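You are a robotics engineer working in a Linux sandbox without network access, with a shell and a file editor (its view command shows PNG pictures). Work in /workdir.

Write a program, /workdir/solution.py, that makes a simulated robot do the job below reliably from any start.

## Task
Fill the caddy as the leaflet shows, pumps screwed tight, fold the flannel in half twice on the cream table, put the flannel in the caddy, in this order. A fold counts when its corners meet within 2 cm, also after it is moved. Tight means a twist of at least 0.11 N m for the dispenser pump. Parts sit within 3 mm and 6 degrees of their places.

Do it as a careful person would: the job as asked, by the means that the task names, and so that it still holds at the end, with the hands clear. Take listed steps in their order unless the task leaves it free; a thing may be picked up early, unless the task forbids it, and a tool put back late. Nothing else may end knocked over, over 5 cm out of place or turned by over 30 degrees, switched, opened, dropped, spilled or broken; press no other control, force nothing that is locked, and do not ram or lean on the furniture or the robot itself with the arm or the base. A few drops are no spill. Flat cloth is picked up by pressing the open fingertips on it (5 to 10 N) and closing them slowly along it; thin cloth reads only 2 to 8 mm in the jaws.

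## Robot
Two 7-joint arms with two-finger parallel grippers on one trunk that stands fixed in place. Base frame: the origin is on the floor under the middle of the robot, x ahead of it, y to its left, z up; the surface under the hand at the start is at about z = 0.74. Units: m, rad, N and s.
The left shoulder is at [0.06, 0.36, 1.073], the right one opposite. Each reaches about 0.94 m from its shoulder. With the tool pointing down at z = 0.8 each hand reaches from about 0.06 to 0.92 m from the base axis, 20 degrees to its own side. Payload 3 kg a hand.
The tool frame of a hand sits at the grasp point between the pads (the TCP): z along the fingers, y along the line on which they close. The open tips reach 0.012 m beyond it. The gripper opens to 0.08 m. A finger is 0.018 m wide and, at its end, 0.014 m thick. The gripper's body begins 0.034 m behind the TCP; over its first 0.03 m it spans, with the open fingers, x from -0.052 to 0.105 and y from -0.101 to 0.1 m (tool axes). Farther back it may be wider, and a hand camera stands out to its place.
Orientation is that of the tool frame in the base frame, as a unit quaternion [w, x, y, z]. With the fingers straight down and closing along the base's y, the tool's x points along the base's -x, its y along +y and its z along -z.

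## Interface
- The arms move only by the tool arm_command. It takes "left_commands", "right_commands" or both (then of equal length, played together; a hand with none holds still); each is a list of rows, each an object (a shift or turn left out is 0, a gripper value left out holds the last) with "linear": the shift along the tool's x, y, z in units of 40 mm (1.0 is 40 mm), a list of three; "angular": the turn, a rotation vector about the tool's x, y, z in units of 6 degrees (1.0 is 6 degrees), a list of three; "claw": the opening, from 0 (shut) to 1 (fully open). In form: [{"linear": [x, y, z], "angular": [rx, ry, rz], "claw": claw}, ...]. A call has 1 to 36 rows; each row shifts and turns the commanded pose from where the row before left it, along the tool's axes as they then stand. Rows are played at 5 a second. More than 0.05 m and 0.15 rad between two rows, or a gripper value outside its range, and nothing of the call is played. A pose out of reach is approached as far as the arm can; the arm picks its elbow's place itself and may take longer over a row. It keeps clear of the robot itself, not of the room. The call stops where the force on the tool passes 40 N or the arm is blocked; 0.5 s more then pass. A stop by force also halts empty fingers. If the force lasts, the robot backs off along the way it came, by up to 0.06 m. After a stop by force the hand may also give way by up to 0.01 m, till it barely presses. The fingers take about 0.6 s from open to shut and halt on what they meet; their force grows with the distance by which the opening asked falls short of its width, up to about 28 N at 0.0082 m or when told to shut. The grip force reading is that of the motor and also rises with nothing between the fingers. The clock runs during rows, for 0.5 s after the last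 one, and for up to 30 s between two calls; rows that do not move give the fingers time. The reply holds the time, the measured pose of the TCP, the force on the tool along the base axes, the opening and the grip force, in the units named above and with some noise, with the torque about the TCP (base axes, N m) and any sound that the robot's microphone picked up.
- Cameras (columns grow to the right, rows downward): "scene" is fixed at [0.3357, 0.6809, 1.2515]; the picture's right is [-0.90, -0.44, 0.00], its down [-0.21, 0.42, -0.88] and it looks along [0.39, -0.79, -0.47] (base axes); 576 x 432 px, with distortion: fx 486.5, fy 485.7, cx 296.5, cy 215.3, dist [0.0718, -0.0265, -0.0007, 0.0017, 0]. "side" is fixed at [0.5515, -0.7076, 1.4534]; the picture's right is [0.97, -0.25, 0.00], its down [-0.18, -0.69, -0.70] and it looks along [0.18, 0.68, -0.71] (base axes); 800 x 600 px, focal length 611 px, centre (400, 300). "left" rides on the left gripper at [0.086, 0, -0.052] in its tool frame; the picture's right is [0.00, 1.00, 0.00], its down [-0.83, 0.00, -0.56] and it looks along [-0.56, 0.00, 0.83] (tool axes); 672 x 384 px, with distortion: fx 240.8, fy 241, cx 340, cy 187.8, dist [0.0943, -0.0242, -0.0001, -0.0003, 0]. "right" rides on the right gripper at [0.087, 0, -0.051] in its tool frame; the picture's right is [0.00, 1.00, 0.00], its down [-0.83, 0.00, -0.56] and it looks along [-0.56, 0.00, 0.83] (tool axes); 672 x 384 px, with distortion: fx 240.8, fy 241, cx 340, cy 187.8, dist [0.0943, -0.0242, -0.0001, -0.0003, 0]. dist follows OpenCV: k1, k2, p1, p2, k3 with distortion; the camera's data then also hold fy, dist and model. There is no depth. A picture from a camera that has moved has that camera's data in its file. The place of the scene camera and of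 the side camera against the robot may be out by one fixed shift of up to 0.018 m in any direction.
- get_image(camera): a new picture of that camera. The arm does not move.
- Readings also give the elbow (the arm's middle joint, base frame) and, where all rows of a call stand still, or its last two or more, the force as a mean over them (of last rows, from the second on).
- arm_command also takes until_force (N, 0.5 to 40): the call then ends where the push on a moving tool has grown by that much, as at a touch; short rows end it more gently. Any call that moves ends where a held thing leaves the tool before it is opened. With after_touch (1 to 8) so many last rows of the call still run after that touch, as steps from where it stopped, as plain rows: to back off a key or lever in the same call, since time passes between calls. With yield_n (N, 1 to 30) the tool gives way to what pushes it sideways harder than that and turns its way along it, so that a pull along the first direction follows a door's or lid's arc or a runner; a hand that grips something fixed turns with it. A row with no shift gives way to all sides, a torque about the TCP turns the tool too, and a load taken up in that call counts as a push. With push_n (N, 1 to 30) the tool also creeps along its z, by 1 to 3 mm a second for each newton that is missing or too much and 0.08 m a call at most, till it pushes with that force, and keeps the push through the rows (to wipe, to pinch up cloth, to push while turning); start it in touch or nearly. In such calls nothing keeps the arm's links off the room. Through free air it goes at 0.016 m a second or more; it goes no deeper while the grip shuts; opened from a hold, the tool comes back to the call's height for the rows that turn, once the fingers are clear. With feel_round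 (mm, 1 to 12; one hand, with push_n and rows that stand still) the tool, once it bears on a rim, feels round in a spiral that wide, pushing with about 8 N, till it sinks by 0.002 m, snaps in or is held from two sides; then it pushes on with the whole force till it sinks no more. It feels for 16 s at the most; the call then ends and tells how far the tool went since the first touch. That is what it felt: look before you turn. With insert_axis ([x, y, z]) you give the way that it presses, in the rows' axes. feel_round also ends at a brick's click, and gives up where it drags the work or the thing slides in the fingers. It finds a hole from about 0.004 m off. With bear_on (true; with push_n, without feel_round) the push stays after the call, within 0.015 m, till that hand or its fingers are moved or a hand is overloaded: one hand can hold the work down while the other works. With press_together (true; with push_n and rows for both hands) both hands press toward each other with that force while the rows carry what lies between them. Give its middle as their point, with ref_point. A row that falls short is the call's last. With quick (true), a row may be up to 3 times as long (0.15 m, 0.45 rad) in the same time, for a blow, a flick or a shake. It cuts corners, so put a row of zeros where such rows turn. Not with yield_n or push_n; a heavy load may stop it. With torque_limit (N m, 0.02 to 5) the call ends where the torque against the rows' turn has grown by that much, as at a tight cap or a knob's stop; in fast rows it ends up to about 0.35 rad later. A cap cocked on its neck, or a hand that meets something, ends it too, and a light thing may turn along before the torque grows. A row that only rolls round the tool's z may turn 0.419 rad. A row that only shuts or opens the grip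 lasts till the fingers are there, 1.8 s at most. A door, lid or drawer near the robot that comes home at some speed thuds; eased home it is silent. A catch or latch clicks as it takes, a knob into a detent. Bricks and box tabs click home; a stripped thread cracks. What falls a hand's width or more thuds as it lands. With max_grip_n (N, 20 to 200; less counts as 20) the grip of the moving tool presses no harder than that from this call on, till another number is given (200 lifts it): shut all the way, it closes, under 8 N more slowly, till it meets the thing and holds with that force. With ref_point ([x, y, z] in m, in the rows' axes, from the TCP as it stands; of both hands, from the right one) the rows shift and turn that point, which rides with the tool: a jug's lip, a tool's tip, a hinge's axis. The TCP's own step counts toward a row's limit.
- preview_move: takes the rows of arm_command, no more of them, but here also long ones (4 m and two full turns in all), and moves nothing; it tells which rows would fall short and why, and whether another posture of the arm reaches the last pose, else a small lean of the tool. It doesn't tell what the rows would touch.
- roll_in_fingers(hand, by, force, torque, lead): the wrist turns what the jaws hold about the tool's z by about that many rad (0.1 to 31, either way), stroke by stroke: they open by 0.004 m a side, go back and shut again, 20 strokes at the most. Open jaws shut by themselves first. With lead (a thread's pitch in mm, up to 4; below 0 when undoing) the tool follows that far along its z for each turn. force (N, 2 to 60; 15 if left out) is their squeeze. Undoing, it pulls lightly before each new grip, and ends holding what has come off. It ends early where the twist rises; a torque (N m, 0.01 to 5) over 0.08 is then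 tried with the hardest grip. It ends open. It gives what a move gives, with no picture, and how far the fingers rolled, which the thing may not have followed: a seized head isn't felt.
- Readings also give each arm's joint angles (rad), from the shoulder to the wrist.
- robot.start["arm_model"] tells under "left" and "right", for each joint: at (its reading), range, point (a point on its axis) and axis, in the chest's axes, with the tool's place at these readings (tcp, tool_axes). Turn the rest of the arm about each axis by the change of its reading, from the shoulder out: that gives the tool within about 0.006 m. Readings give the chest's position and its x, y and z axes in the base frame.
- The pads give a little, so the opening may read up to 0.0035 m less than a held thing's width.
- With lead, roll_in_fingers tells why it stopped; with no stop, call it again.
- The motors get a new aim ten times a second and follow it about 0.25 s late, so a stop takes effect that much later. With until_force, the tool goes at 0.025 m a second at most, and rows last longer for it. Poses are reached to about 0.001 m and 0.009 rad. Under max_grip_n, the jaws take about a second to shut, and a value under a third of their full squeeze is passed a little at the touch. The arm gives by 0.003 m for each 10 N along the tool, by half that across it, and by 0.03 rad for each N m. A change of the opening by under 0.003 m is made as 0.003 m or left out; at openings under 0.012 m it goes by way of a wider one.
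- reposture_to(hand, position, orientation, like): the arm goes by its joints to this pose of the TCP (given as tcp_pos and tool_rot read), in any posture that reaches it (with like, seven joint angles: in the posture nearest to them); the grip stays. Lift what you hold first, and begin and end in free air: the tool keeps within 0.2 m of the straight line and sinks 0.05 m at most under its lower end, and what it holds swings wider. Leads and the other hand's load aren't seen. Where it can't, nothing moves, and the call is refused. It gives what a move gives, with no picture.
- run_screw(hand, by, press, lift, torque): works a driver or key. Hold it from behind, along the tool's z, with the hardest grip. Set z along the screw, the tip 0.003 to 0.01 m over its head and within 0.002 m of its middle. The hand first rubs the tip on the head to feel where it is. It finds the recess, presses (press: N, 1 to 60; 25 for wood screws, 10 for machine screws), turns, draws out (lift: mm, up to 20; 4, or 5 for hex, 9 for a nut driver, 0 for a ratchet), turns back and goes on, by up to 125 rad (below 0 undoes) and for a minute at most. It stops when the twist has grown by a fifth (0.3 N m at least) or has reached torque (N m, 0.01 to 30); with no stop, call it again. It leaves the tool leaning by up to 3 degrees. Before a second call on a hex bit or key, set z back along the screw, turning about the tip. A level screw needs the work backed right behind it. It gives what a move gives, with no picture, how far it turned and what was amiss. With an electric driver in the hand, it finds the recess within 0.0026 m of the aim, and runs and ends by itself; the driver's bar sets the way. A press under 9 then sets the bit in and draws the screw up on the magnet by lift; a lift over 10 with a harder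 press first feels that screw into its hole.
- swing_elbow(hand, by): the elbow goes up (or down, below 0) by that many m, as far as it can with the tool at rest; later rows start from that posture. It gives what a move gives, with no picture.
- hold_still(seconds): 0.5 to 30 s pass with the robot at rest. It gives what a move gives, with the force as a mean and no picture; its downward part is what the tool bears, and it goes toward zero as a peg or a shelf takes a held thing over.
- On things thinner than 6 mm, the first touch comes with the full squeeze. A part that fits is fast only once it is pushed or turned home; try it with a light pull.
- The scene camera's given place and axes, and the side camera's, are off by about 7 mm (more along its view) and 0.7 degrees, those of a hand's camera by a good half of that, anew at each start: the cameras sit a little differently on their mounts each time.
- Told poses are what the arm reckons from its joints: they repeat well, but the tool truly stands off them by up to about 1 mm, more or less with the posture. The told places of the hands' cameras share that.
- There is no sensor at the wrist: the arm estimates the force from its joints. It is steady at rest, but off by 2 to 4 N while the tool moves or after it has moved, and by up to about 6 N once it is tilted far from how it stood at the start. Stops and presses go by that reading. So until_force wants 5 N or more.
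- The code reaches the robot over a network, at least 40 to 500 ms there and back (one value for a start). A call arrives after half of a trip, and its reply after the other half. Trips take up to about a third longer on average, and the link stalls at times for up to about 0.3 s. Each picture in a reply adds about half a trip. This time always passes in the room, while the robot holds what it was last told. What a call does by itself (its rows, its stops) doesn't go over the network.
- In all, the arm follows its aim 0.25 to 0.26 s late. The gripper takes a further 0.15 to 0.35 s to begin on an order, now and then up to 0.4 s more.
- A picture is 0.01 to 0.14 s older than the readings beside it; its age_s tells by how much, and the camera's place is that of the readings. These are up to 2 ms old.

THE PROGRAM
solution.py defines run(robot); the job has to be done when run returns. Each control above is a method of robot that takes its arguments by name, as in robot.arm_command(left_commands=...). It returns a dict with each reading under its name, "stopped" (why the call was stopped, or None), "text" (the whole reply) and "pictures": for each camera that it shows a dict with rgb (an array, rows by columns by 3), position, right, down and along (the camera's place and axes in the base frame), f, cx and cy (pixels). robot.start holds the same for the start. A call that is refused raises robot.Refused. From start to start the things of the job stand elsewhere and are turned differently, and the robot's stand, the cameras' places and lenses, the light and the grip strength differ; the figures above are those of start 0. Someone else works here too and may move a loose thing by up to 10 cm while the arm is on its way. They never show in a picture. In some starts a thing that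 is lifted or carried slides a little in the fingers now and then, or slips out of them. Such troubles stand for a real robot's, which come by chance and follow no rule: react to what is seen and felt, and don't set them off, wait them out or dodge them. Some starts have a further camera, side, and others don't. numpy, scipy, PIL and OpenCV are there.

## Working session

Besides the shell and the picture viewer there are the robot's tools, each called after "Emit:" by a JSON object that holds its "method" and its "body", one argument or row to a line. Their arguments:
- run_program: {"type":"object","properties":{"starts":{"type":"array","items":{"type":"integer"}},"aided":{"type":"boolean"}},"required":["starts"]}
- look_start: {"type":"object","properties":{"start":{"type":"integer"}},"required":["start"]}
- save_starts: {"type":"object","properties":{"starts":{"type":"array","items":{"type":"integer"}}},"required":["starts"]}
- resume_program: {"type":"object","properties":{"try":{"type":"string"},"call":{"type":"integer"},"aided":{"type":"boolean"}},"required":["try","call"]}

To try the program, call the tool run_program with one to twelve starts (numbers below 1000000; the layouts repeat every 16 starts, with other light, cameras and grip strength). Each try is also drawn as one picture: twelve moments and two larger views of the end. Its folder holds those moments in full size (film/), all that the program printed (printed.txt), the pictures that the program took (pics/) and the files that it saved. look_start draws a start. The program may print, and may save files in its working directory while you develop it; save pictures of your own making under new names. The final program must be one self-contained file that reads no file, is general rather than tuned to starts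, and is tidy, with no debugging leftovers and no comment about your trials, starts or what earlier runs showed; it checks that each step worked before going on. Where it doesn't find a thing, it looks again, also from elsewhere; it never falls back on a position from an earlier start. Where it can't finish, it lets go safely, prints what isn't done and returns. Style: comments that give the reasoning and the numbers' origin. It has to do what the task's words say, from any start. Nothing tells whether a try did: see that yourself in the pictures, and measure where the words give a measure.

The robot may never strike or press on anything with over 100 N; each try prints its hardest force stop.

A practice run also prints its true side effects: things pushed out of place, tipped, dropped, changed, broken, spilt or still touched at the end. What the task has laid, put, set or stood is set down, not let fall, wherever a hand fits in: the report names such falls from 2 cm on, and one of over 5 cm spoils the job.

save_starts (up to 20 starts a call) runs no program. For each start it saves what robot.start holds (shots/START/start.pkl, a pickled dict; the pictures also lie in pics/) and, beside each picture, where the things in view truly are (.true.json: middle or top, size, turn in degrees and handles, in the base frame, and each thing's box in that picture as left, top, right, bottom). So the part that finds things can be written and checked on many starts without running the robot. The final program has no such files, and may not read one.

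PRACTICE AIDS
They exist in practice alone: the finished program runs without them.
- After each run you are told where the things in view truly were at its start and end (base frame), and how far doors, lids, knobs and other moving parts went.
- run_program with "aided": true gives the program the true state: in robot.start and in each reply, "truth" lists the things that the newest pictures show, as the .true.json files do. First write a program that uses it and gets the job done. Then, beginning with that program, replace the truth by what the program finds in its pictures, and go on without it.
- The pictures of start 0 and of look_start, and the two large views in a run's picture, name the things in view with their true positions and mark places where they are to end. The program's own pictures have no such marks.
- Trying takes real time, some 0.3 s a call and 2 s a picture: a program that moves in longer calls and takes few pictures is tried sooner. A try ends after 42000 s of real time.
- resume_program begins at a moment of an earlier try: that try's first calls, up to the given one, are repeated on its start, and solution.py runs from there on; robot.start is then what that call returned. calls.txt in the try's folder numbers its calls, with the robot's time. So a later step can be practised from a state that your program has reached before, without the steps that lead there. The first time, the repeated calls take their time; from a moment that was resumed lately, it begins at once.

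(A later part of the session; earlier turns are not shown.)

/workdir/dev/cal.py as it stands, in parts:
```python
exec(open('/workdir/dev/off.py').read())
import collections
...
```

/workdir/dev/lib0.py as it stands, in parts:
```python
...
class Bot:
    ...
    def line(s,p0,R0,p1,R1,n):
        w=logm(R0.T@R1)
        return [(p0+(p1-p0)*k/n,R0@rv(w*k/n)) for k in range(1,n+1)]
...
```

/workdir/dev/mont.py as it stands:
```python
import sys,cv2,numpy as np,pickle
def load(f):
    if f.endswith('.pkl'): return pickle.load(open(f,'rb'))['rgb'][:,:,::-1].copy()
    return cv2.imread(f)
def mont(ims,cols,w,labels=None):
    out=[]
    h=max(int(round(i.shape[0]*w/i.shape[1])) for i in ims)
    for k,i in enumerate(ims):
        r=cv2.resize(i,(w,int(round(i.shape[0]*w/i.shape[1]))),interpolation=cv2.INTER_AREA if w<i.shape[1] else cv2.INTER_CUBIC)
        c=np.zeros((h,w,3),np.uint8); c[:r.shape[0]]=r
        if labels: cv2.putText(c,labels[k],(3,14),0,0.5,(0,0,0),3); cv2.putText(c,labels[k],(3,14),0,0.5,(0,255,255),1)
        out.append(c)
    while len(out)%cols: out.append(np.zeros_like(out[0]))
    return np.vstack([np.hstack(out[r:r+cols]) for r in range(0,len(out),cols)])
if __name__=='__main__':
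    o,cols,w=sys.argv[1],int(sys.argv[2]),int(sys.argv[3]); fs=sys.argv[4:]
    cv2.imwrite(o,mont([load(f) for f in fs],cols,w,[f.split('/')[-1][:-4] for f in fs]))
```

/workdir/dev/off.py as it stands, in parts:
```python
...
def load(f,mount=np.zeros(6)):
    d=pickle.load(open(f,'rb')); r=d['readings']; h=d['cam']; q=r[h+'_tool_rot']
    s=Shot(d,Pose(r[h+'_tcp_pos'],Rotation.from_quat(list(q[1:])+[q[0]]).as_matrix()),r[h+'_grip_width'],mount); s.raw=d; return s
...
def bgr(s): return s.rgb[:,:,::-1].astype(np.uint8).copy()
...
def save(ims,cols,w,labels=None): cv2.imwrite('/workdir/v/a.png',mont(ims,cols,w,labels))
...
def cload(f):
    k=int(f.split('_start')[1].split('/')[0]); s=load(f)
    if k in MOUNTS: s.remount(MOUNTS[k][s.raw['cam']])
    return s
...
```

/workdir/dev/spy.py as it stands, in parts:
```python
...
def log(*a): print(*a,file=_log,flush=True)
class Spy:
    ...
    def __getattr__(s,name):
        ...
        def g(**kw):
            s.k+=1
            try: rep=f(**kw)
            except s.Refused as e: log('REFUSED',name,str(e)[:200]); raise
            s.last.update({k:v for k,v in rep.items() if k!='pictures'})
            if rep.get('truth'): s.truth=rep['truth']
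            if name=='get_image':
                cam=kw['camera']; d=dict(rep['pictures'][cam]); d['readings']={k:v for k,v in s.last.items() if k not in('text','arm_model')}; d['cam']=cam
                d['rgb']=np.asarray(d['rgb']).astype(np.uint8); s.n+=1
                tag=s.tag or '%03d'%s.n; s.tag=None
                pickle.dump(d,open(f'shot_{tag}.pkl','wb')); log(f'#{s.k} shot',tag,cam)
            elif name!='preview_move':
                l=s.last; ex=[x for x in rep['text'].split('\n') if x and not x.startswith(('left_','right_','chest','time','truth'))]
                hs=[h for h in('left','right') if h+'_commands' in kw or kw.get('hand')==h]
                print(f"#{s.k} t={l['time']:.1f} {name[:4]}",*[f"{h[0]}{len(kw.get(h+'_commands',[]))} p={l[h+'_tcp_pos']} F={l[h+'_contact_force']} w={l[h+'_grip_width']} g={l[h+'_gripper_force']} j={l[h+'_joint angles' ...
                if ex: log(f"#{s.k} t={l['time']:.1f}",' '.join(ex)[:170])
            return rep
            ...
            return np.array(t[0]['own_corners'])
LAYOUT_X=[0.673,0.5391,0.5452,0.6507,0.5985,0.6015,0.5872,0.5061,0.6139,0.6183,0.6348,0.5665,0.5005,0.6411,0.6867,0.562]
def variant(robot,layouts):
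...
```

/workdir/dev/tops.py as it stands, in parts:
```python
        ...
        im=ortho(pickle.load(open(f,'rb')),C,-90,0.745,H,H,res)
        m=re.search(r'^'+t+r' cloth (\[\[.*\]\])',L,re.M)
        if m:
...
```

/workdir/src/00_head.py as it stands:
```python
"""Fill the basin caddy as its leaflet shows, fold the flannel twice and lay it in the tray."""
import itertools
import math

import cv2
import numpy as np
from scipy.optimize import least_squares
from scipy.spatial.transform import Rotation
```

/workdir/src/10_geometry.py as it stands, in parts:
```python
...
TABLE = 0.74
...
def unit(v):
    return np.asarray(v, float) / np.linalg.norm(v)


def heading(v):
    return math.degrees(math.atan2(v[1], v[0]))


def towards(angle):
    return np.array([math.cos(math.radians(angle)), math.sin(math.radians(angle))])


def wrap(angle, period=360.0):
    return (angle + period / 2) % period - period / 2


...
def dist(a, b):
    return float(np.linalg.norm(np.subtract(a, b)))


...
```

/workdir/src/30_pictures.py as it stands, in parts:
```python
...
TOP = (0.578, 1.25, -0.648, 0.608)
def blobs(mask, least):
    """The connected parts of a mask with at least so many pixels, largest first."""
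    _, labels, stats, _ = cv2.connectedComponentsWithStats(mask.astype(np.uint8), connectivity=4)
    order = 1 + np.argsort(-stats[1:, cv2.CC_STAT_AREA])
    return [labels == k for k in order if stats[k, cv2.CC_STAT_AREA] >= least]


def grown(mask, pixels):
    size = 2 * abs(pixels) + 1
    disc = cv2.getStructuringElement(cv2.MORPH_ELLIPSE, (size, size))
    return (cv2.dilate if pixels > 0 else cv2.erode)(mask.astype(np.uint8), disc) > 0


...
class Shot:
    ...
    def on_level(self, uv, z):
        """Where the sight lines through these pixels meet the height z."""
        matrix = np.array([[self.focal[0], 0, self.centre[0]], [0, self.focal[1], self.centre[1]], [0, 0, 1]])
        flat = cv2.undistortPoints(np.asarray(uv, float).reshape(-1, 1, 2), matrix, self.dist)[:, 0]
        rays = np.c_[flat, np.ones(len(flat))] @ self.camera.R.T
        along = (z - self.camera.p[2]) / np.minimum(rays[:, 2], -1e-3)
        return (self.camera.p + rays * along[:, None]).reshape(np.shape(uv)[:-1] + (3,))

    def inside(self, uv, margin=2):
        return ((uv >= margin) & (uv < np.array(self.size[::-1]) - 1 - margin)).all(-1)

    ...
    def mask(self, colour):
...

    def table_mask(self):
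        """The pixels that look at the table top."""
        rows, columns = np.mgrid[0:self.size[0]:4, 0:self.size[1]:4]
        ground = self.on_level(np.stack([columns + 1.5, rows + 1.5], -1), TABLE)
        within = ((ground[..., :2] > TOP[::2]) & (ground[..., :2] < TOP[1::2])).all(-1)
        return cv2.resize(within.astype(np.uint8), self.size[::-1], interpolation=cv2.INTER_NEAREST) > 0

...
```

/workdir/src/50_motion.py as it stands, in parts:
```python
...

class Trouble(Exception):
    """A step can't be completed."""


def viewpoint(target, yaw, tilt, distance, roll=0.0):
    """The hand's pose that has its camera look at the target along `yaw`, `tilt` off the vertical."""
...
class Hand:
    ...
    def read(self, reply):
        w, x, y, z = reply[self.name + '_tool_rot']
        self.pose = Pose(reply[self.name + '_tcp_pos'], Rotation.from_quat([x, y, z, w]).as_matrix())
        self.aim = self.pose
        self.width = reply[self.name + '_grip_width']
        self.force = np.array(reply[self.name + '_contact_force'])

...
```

View /workdir/v/a.png

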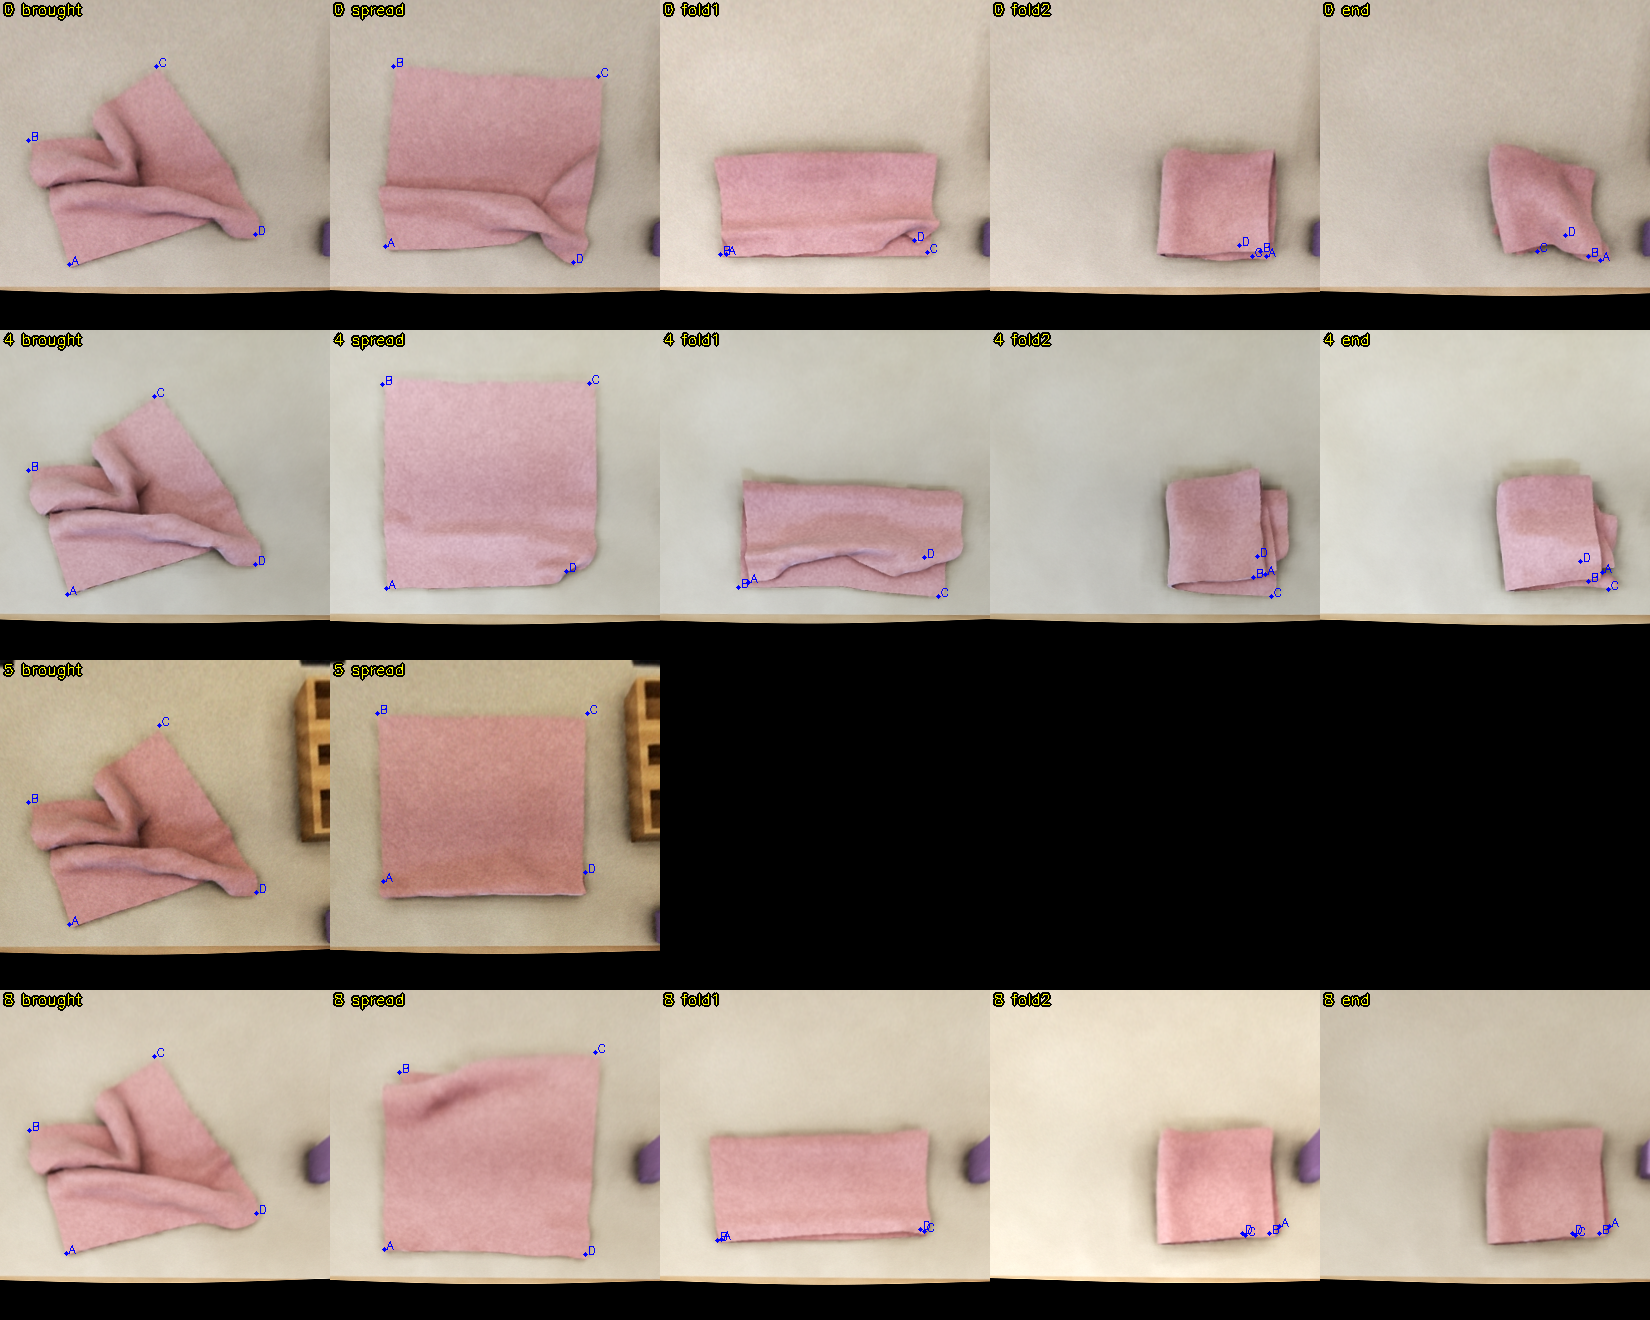

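```bash
cd /workdir; sed -i "s/if x and not x.startswith(('left_','right_','chest','time','truth'))/if x and not x.startswith(('left_','right_','chest','time','truth','stops so far')) and 'joints allow' not in x/" dev/spy.py
python3 - <<'E'
import re
s=open('/workdir/dev/spy.py').read()
s=s[:s.index('LAYOUT_X=')]+"def start_number():\n    import os\n    try: return int(os.getcwd().split('start')[-1].split('_')[0])\n    except ValueError: return 0\n"
open('/workdir/dev/spy.py','w').write(s)
exec(open('/workdir/dev/off.py').read())
ims=[];lab=[]
for s,t in [(8,'bpl'),(8,'halfl'),(8,'nearl'),(8,'nearr'),(8,'chl'),(8,'cpl'),(8,'arc2'),(8,'placed2'),(0,'cpl'),(0,'placed2'),(0,'dpr'),(0,'carried')]:
    ims.append(bgr(load(f'/workdir/runs/008_start{s}/shot_{t}.pkl'))); lab.append(f'{s} {t}')
save(ims,3,560,lab)
E
for s in 4 8; do grep -v ' shot \|joints allow' runs/008_start$s/log.txt | sed 's/np.float64//g' | cut -c1-170 | if [ $s = 4 ]; then tail -n 19; else head -n 14; fi; done
```

```text
half cloth [[0.706, 0.238, 0.785], [0.615, 0.221, 0.743], [0.632, -0.056, 0.743], [0.699, -0.019, 0.766]] open 0.57 top 0.811 #48 t=86.5
near cloth [[0.653, 0.212, 0.76], [0.618, 0.219, 0.743], [0.623, -0.059, 0.743], [0.674, -0.037, 0.748]] open 0.51 top 0.786 #51 t=88.4
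placed cloth [[0.639, 0.207, 0.747], [0.617, 0.217, 0.743], [0.608, -0.052, 0.743], [0.657, -0.034, 0.743]] open 0.5 top 0.768 #54 t=90.0
tcp [0.6541 0.1936 0.7627] [ 0.6589 -0.0317  0.7645] depth 0.048
opened cloth [[0.614, 0.204, 0.749], [0.607, 0.216, 0.743], [0.596, -0.051, 0.743], [0.648, -0.033, 0.746]] open 0.52 top 0.773 #55 t=91.8
fold1 cloth [[0.613, 0.202, 0.749], [0.607, 0.216, 0.743], [0.595, -0.051, 0.743], [0.647, -0.033, 0.747]] open 0.52 top 0.776 #58 t=96.8
pinch {'op': 0.06, 'outer': -0.004, 'anchor': 1, 'lean': 8, 'd': 0.03} F [(5.0)] [(4.7)] w [0.0083] [0.0077]
lift2 cloth [[0.615, 0.145, 0.842], [0.618, 0.165, 0.807], [0.595, -0.051, 0.743], [0.647, -0.033, 0.747]] open 0.44 top 0.842 #66 t=106.2
w 0.0075
arc2 cloth [[0.62, 0.007, 0.824], [0.622, 0.026, 0.79], [0.595, -0.052, 0.743], [0.647, -0.033, 0.747]] open 0.3 top 0.824 #67 t=108.9
placed2 cloth [[0.62, -0.004, 0.8], [0.621, 0.014, 0.765], [0.595, -0.052, 0.743], [0.647, -0.033, 0.747]] open 0.28 top 0.8 #69 t=110.4
tcp [0.6482 0.001  0.7787] depth 0.055999999999999994
opened2 cloth [[0.627, -0.04, 0.786], [0.622, -0.025, 0.792], [0.595, -0.055, 0.743], [0.648, -0.036, 0.747]] open 0.3 top 0.792 #71 t=112.3
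fold2 cloth [[0.624, -0.047, 0.773], [0.62, -0.031, 0.786], [0.595, -0.055, 0.743], [0.648, -0.036, 0.747]] open 0.3 top 0.786 #74 t=115.5
pinch {'op': 0.07, 'outer': 0, 'anchor': 0, 'lean': 0} F [(13.0)] [(12.1)] w [0.0139] [0.0114]
carried cloth [[0.656, -0.01, 0.964], [0.654, 0.0, 0.966], [0.632, -0.01, 0.958], [0.672, 0.014, 0.941]] open 0.17 top 0.982 #83 t=130.4
laid3 cloth [[0.623, -0.047, 0.788], [0.621, -0.037, 0.79], [0.599, -0.047, 0.781], [0.639, -0.022, 0.764]] open 0.21 top 0.806 #86 t=134.7
opened3 cloth [[0.625, -0.049, 0.782], [0.615, -0.033, 0.78], [0.607, -0.066, 0.766], [0.638, -0.026, 0.757]] open 0.25 top 0.797 #87 t=138.2
end cloth [[0.627, -0.056, 0.775], [0.614, -0.038, 0.781], [0.604, -0.065, 0.765], [0.641, -0.027, 0.757]] open 0.26 top 0.789 #90 t=141.9
cwd /workdir/runs/008_start8
3 {'op': 0.045, 'outer': -0.003, 'anchor': 0, 'lean': 6} {'z': 0.016, 'lean': 0, 'anchor': 1, 'op': None}
bring w 0.005
brought cloth [[0.599, 0.232, 0.743], [0.762, 0.281, 0.743], [0.861, 0.114, 0.743], [0.652, -0.022, 0.743]] open 0.59 top 0.78 #9 t=23.4
hem 0.25947061490658246 11.786303639653127
pinch {'op': 0.045, 'outer': -0.003, 'anchor': 0, 'lean': 6} F [(7.9), (4.7)] [(1.2), (1.7)] w [0.0038, 0.0068] [0.0037, 0.0043]
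hang cloth [[0.854, 0.235, 1.025], [0.832, 0.229, 0.76], [0.902, -0.018, 0.791], [0.868, -0.011, 0.981]] open 0.15 top 1.025 #20 t=48.5
laid cloth [[0.643, 0.234, 0.776], [0.838, 0.227, 0.745], [0.867, -0.038, 0.743], [0.626, -0.021, 0.743]] open 0.82 top 0.778 #21 t=52.7
tcp [0.6424 0.222  0.7616] [ 0.6432 -0.0037  0.7624] depth 0.041999999999999996
opened cloth [[0.604, 0.247, 0.75], [0.84, 0.227, 0.746], [0.867, -0.034, 0.743], [0.597, -0.02, 0.743]] open 0.89 top 0.777 #23 t=55.3
spread cloth [[0.604, 0.247, 0.75], [0.84, 0.227, 0.746], [0.867, -0.034, 0.743], [0.597, -0.02, 0.743]] open 0.89 top 0.777 #26 t=60.8
hem 0.2670917445373406 -1.5017925223593522
pinch {'op': 0.045, 'outer': -0.003, 'anchor': 0, 'lean': 6} F [(7.8), (4.7)] [(4.8), (2.2)] w [0.0068, 0.0067] [0.006, 0.0062]
hang2 cloth [[0.607, 0.244, 1.017], [0.623, 0.244, 0.773], [0.617, -0.033, 0.773], [0.609, -0.022, 1.015]] open 0.09 top 1.032 #36 t=83.6
```

View /workdir/v/a.png

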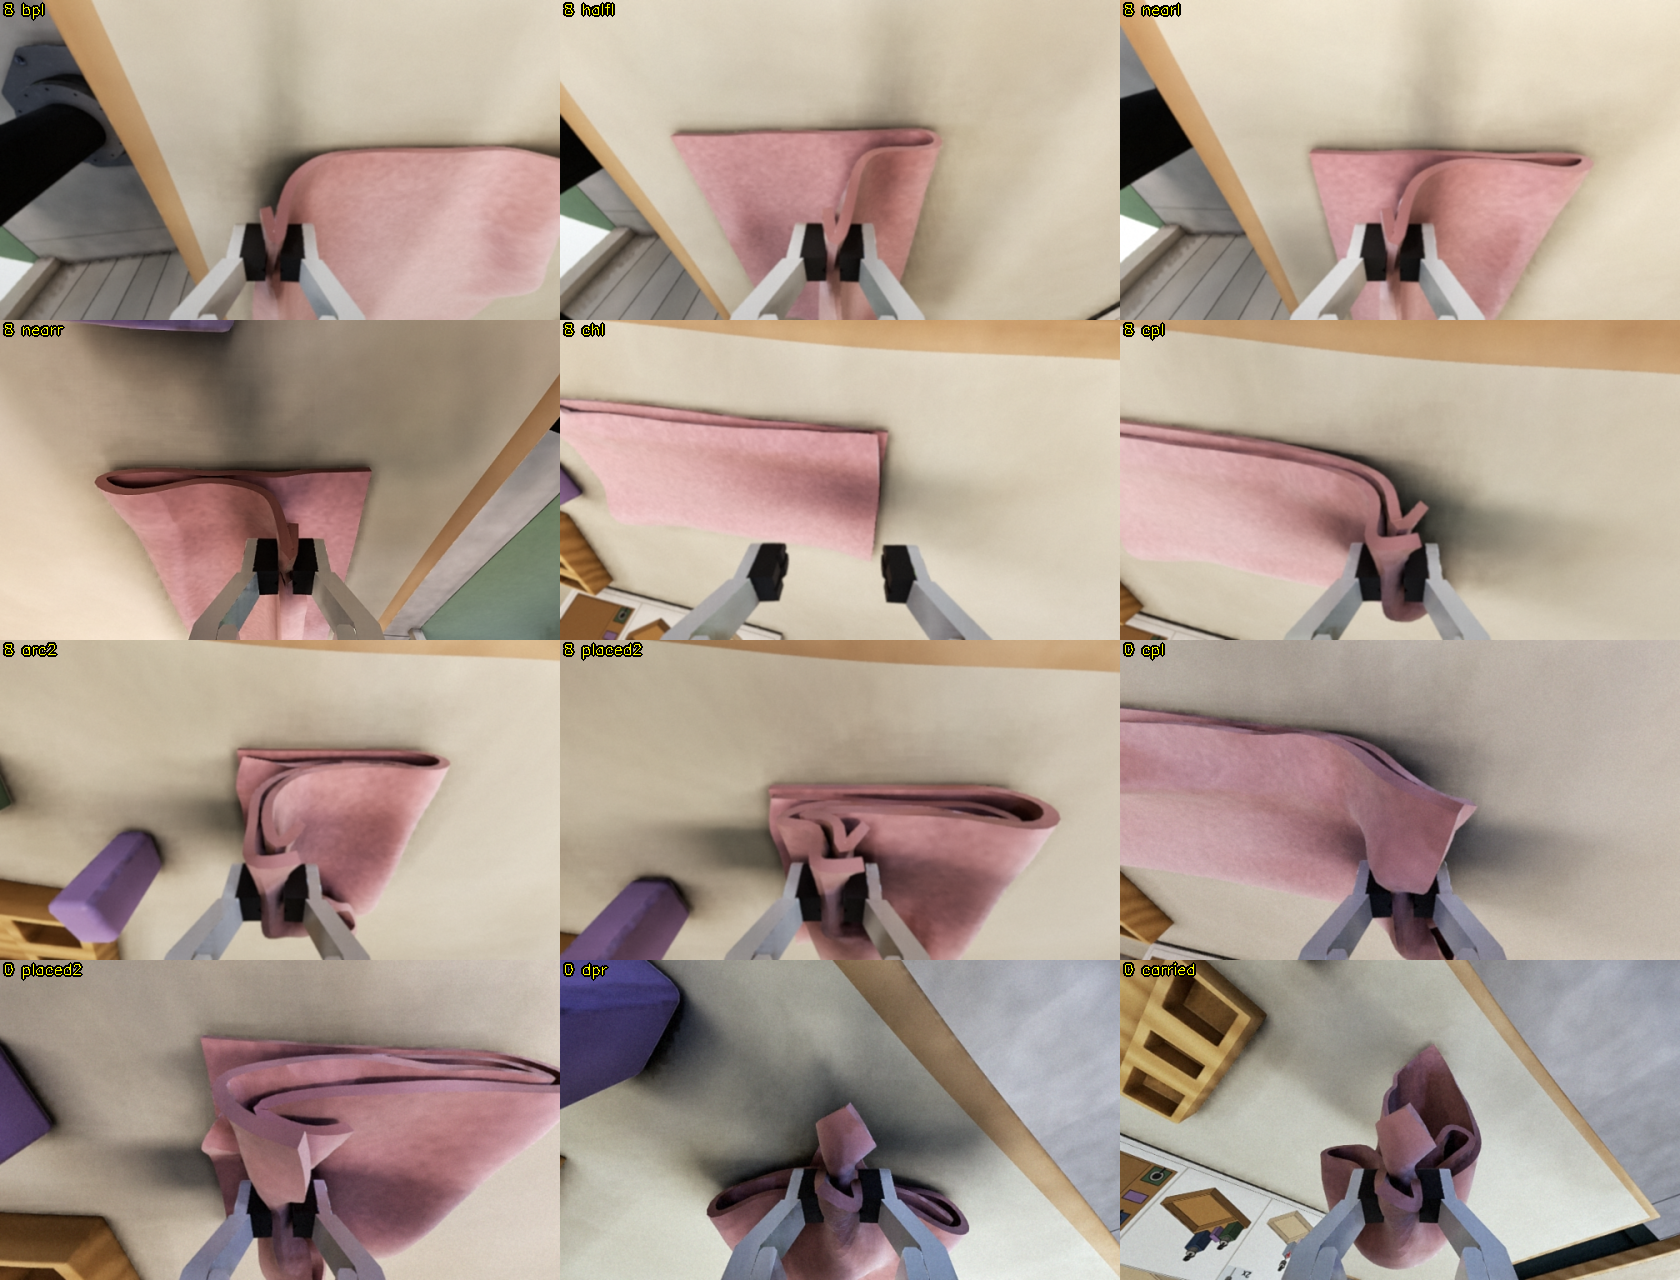

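```bash
cd /workdir; cat > src/45_outline.py <<'E'
# ---------------------------------------------------------------------------------------------
# The flannel's outline
# ---------------------------------------------------------------------------------------------
SIDE, LAYER = 0.277, 0.006      # the flannel's side and thickness, as measured
PITCH = 0.002                   # the spacing of an outline's points


class Outline:
    """The flannel's border on the table: points running anticlockwise, and which were really seen."""

    def __init__(self, shot, height=LAYER):
        found = blobs(grown(grown(shot.mask('pink'), 1), -1) & shot.table_mask(0.08), 400)
        if not found:
            raise Trouble('the flannel is not in view')
        uv = max(cv2.findContours(found[0].astype(np.uint8), cv2.RETR_EXTERNAL, cv2.CHAIN_APPROX_NONE)[0], key=len)[:, 0]
        seen = shot.inside(uv) & ~grown(shot.fingers, 3)[uv[:, 1], uv[:, 0]]
        uv = sum(np.roll(uv, k, axis=0) for k in range(-2, 3)) / 5
        low, high = (shot.on_level(uv, z)[:, :2] for z in (TABLE, TABLE + height))
        if cv2.contourArea(low.astype(np.float32), oriented=True) < 0:
            low, high, seen = low[::-1], high[::-1], seen[::-1]
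        # Of a side that faces the camera the foot is seen against the table, else the upper edge.
        along = np.roll(low, -4, axis=0) - np.roll(low, 4, axis=0)
        facing = (along[:, ::-1] * [1, -1] * (shot.camera.xy - low)).sum(1) > 0
        points = np.where(facing[:, None], low, high)
        way = np.r_[0, np.cumsum(np.linalg.norm(np.diff(points, axis=0), axis=1))]
        picks = np.searchsorted(way, np.arange(0, way[-1], PITCH))
        self.points, self.seen = points[picks], seen[picks]
        moments = cv2.moments(self.points.astype(np.float32) * 1000)
        self.area = moments['m00'] / 1e6
        self.middle = np.array([moments['m10'], moments['m01']]) / max(moments['m00'], 1e-6) / 1000

    def stretch(self, start, first, last):
        """The points from `first` to `last` m along the border from the point with index `start`."""
        return self.points[(start + np.arange(round(first / PITCH), round(last / PITCH) + 1)) % len(self.points)]

    def farthest(self, angle):
        """The index of the point that lies farthest toward this heading."""
        return int(np.argmax(np.where(self.seen, self.points @ towards(angle), -np.inf)))

    def tips(self):
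        """The border's points (index, angle, heading inward) where it bends by 55 degrees or more."""
        arms = [np.roll(self.points, k, axis=0) - self.points for k in (-15, 15)]
        ahead, behind = (np.degrees(np.arctan2(arm[:, 1], arm[:, 0])) for arm in arms)
        angles = np.where(self.seen, (behind - ahead) % 360, 360.0)
        sharpest = angles == np.min([np.roll(angles, k) for k in range(-15, 16)], axis=0)
        return [(k, angles[k], ahead[k] + angles[k] / 2) for k in np.flatnonzero(sharpest & (angles < 125))]

    def corner(self, angle, reach=0.05):
        """The corner toward this heading, where the lines of its two hems cross, and how far the
        border is from being such a square corner (m)."""
        start = self.farthest(angle)
        lines, fault = [], 0.0
        for run in (self.stretch(start, -reach, -0.008), self.stretch(start, 0.008, reach)):
            normal = np.linalg.svd(run - run.mean(0))[2][1]
            lines.append((normal, normal @ run.mean(0)))
            fault = max(fault, np.abs((run - run.mean(0)) @ normal).max())
        skew = abs(lines[0][0] @ lines[1][0])
        if skew > 0.6:
            return self.points[start], reach
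        crossing = np.linalg.solve(*map(np.array, zip(*lines)))
        fault = max(fault, dist(crossing, self.points[start]) - 0.002, skew * reach / 2)
        return (crossing if fault < 0.006 else self.points[start]), fault

    def bow(self, first, last):
        """How far the border between two of its points strays from the straight line."""
        run = self.stretch(first, 0.0, (last - first) % len(self.points) * PITCH)
        return float(np.abs((run - run[0]) @ towards(heading(run[-1] - run[0]) + 90)).max())

    def spans(self, angle):
        """The least and the greatest place of the border along a heading."""
        along = self.points[self.seen] @ towards(angle)
        return along.min(), along.max()
E
python3 - <<'E'
s=open('/workdir/src/30_pictures.py').read()
s=s.replace('''    def table_mask(self):
        """The pixels that look at the table top."""''','''    def table_mask(self, margin=0.0):
        """The pixels that look at the table top, or at most `margin` past its edge."""''')
s=s.replace("within = ((ground[..., :2] > TOP[::2]) & (ground[..., :2] < TOP[1::2])).all(-1)","within = ((ground[..., :2] + margin > TOP[::2]) & (ground[..., :2] - margin < TOP[1::2])).all(-1)")
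open('/workdir/src/30_pictures.py','w').write(s)
s=open('/workdir/src/50_motion.py').read()
t='''class Trouble(Exception):
    """A step can't be completed."""


'''
s=s.replace(t,'');open('/workdir/src/50_motion.py','w').write(s)
s=open('/workdir/src/00_head.py').read().rstrip('\n')+'\n\n\n'+t
open('/workdir/src/00_head.py','w').write(s)
E
cat > /tmp/b.py <<'E'
exec(open('/workdir/dev/off.py').read())
import re
np.set_printoptions(precision=4)
def truth(d,tag):
    m=re.search(r'^'+tag+r' cloth (\[\[.*\]\])',open(d+'/log.txt').read(),re.M); return np.array(eval(m.group(1)))
for s in (0,4,5,8):
    d=f'/workdir/runs/008_start{s}'
    o=Outline(cload(d+'/shot_brought.pkl')); print(s,'area',round(o.area,4),[(o.points[k].round(3).tolist(),round(a),round(wrap(i))) for k,a,i in o.tips()])
    o=Outline(cload(d+'/shot_spread.pkl')); c=truth(d,'spread')
    print('  area',round(o.area,4),[((o.corner(a)[0]-c[i,:2]).round(4).tolist(),round(o.corner(a)[1],4)) for i,a in enumerate((135,45,-45,-135))])
    for t,tt in(('half','half'),('near','near')):
      if os.path.exists(d+f'/shot_{t}l.pkl'):
        c=truth(d,tt)
        for h,i,a in(('l',1,135),('r',2,-135)):
            o=Outline(cload(d+f'/shot_{t}{h}.pkl'),0.012); p,f=o.corner(a,0.03); q=o.points[o.farthest(a/3)]
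            print('  ',t,h,(p-c[i,:2]),round(f,4),'len',round(q[0]-p[0],4),'dy',round(q[1]-p[1],4))
    if os.path.exists(d+'/shot_fold1.pkl'):
        o=Outline(cload(d+'/shot_fold1.pkl'),0.012); print('  fold1',np.array(o.spans(0)),np.array(o.spans(90)))
        for t in('arc2','placed2'):
            o=Outline(cload(d+f'/shot_{t}.pkl'),0.02); c=truth(d,t); p=o.points[o.farthest(-135)]; q=o.points[o.farthest(135)]; print('  ',t,p-c[2,:2],q-p)
o=Outline(cload('/workdir/runs/007_start0/shot_heap.pkl'),0.015); print(o.area,o.middle,[(o.points[k].round(3).tolist(),round(a),round(wrap(i))) for k,a,i in o.tips()])
E
python3 /tmp/b.py
```

```text
0 area 0.0444 [([0.637, -0.022], 89, 47), ([0.855, 0.11], 105, 168), ([0.8, 0.195], 123, -110), ([0.76, 0.278], 107, -131), ([0.596, 0.225], 92, -25)]
  area 0.0636 [([-0.0022, -0.0025], np.float64(0.0025)), ([0.0016, -0.0021], np.float64(0.0008)), ([-0.0008, -0.0005], np.float64(0.0004)), ([0.0017, -0.0035], np.float64(0.0116))]
   half l [ 0.0043 -0.0004] 0.0055 len 0.151 dy 0.0071
   half r [0.0056 0.0006] 0.0059 len 0.149 dy 0.0063
   near l [ 0.002  -0.0005] 0.0041 len 0.1469 dy -0.0066
   near r [0.0031 0.0006] 0.0035 len 0.1433 dy 0.011
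  fold1 [0.6091 0.7476] [-0.0477  0.2464]
   arc2 [ 0.0002 -0.002 ] [0.0027 0.1447]
   placed2 [ 0.     -0.0029] [0.0085 0.1504]
4 area 0.0439 [([0.638, -0.02], 89, 49), ([0.856, 0.115], 104, 173), ([0.798, 0.197], 121, -112), ([0.76, 0.28], 106, -131), ([0.599, 0.228], 93, -27)]
  area 0.0736 [([0.0014, 0.001], np.float64(0.001)), ([0.003, -0.0014], np.float64(0.0007)), ([-0.0012, -0.0005], 0.0013), ([0.0074, -0.0232], np.float64(0.0124))]
   half l [ 0.0065 -0.0015] 0.0055 len 0.1483 dy 0.0137
   half r [0.0035 0.0006] 0.0042 len 0.1402 dy 0.0123
   near l [ 0.0025 -0.0013] 0.0046 len 0.1439 dy -0.0124
   near r [-0.0026  0.0014] 0.0093 len 0.1435 dy 0.0024
  fold1 [0.5942 0.7442] [-0.0739  0.2137]
   arc2 [ 0.0006 -0.0018] [0.0163 0.1557]
   placed2 [ 0.0006 -0.0008] [0.0218 0.1536]
5 area 0.0449 [([0.639, -0.021], 90, 46), ([0.861, 0.11], 103, 172), ([0.8, 0.196], 112, -111), ([0.759, 0.282], 109, -128), ([0.597, 0.226], 95, -22)]
  area 0.0674 [([-0.0192, 0.0104], np.float64(0.0038)), ([0.0048, 0.0026], 0.0013), ([0.0007, 0.0016], np.float64(0.0011)), ([-0.0252, -0.0004], np.float64(0.0013))]
8 area 0.0458 [([0.65, -0.024], 106, 66), ([0.856, 0.115], 102, 170), ([0.804, 0.194], 122, -111), ([0.762, 0.28], 111, -129), ([0.598, 0.231], 93, -28)]
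  area 0.0701 [([-0.0009, 0.0008], np.float64(0.0019)), ([-0.0203, 0.0226], np.float64(0.0149)), ([-0.0015, -0.0014], 0.0016), ([-0.0025, -0.0043], np.float64(0.0029))]
   half l [ 0.0036 -0.0001] 0.0056 len 0.1602 dy 0.0065
   half r [0.0043 0.0026] 0.0054 len 0.1548 dy 0.0124
   near l [ 0.0004 -0.0008] 0.0042 len 0.1493 dy 0.0047
   near r [0.0026 0.0034] 0.0038 len 0.1418 dy 0.0126
  fold1 [0.6126 0.7648] [-0.0363  0.2537]
   arc2 [-0.0064  0.0011] [0.0055 0.1323]
   placed2 [-0.0118  0.0038] [0.0148 0.1383]
0.02190015156983165 [0.7622 0.2793] [([0.807, 0.177], 119, 110), ([0.852, 0.29], 106, 152), ([0.702, 0.396], 78, -87)]
```

```bash
cd /workdir; cat >> src/45_outline.py <<'E'


def folded_length(shot, toward_crease, inward):
    """From a hand that holds a flap: the lower corner on its side, and how far the crease is from it.

    The lower hem's foot is seen on the table. The fold's cross-section stands in the upright plane
    through that line, so sight lines are cut with the plane, whatever height the crease has.
    """
    outline = Outline(shot, 0.0)
    u, v = towards(toward_crease), towards(inward)
    points = outline.points[outline.seen]
    corner = points[np.argmin(points @ (u + 3 * v))]
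    along, across = (points - corner) @ u, (points - corner) @ v
    foot = (along > 0.02) & (along < 0.1) & (np.abs(across) < 0.025)
    if foot.sum() < 20:
        raise Trouble('the lower hem is not in view')
    slope, offset = np.polyfit(along[foot], across[foot], 1)
    u, v = unit(u + slope * v), unit(v - slope * u)
    eye = shot.camera.xy
    share = ((corner - eye) @ v + offset) / np.maximum((points - eye) @ v, 1e-3)
    cut = eye + (points - eye) * share[:, None]
    rise = (shot.camera.p[2] - TABLE) * (1 - share)
    near, far = (cut @ u)[np.abs(rise) < 0.008].min(), (cut @ u)[np.abs(rise - 0.015) < 0.02].max()
    return u * near + v * (corner @ v + offset), far - near
E
cat > /tmp/b.py <<'E'
exec(open('/workdir/dev/off.py').read())
import re
np.set_printoptions(precision=4)
def truth(d,tag):
    m=re.search(r'^'+tag+r' cloth (\[\[.*\]\])',open(d+'/log.txt').read(),re.M); return np.array(eval(m.group(1)))
for s in (0,4,8):
    d=f'/workdir/runs/008_start{s}'
    for t in('half','near'):
        c=truth(d,t)
        for h,i,a in(('l',1,-90),('r',2,90)):
            p,l=folded_length(cload(d+f'/shot_{t}{h}.pkl'),0,a); print(s,t,h,p-c[i,:2],round(l,4))
    for t in('arc2','placed2'):
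        p,l=folded_length(cload(d+f'/shot_{t}.pkl'),90,0); print(s,t,p-truth(d,t)[2,:2],round(l,4))
E
python3 /tmp/b.py
```

```text
0 half l [-0.0022 -0.0001] 0.161
0 half r [-0.0026  0.0007] 0.1557
0 near l [-0.0021 -0.0003] 0.136
0 near r [-0.0013  0.0013] 0.138
0 arc2 [-0.0002 -0.0025] 0.128
0 placed2 [-0.0005 -0.0021] 0.1263
4 half l [-0.0005 -0.0004] 0.1586
4 half r [-0.0052  0.0012] 0.1464
4 near l [-0.0006 -0.0001] 0.1288
4 near r [-0.0032  0.002 ] 0.1445
4 arc2 [ 0.0002 -0.0011] 0.1362
4 placed2 [ 0.0014 -0.0028] 0.1271
8 half l [-0.0048 -0.0007] 0.166
8 half r [-0.0031  0.0028] 0.1617
8 near l [-0.0038 -0.0012] 0.1469
8 near r [-0.0026  0.0039] 0.1432
8 arc2 [-0.0002 -0.0022] 0.1235
8 placed2 [-0.0015 -0.0025] 0.1244
```

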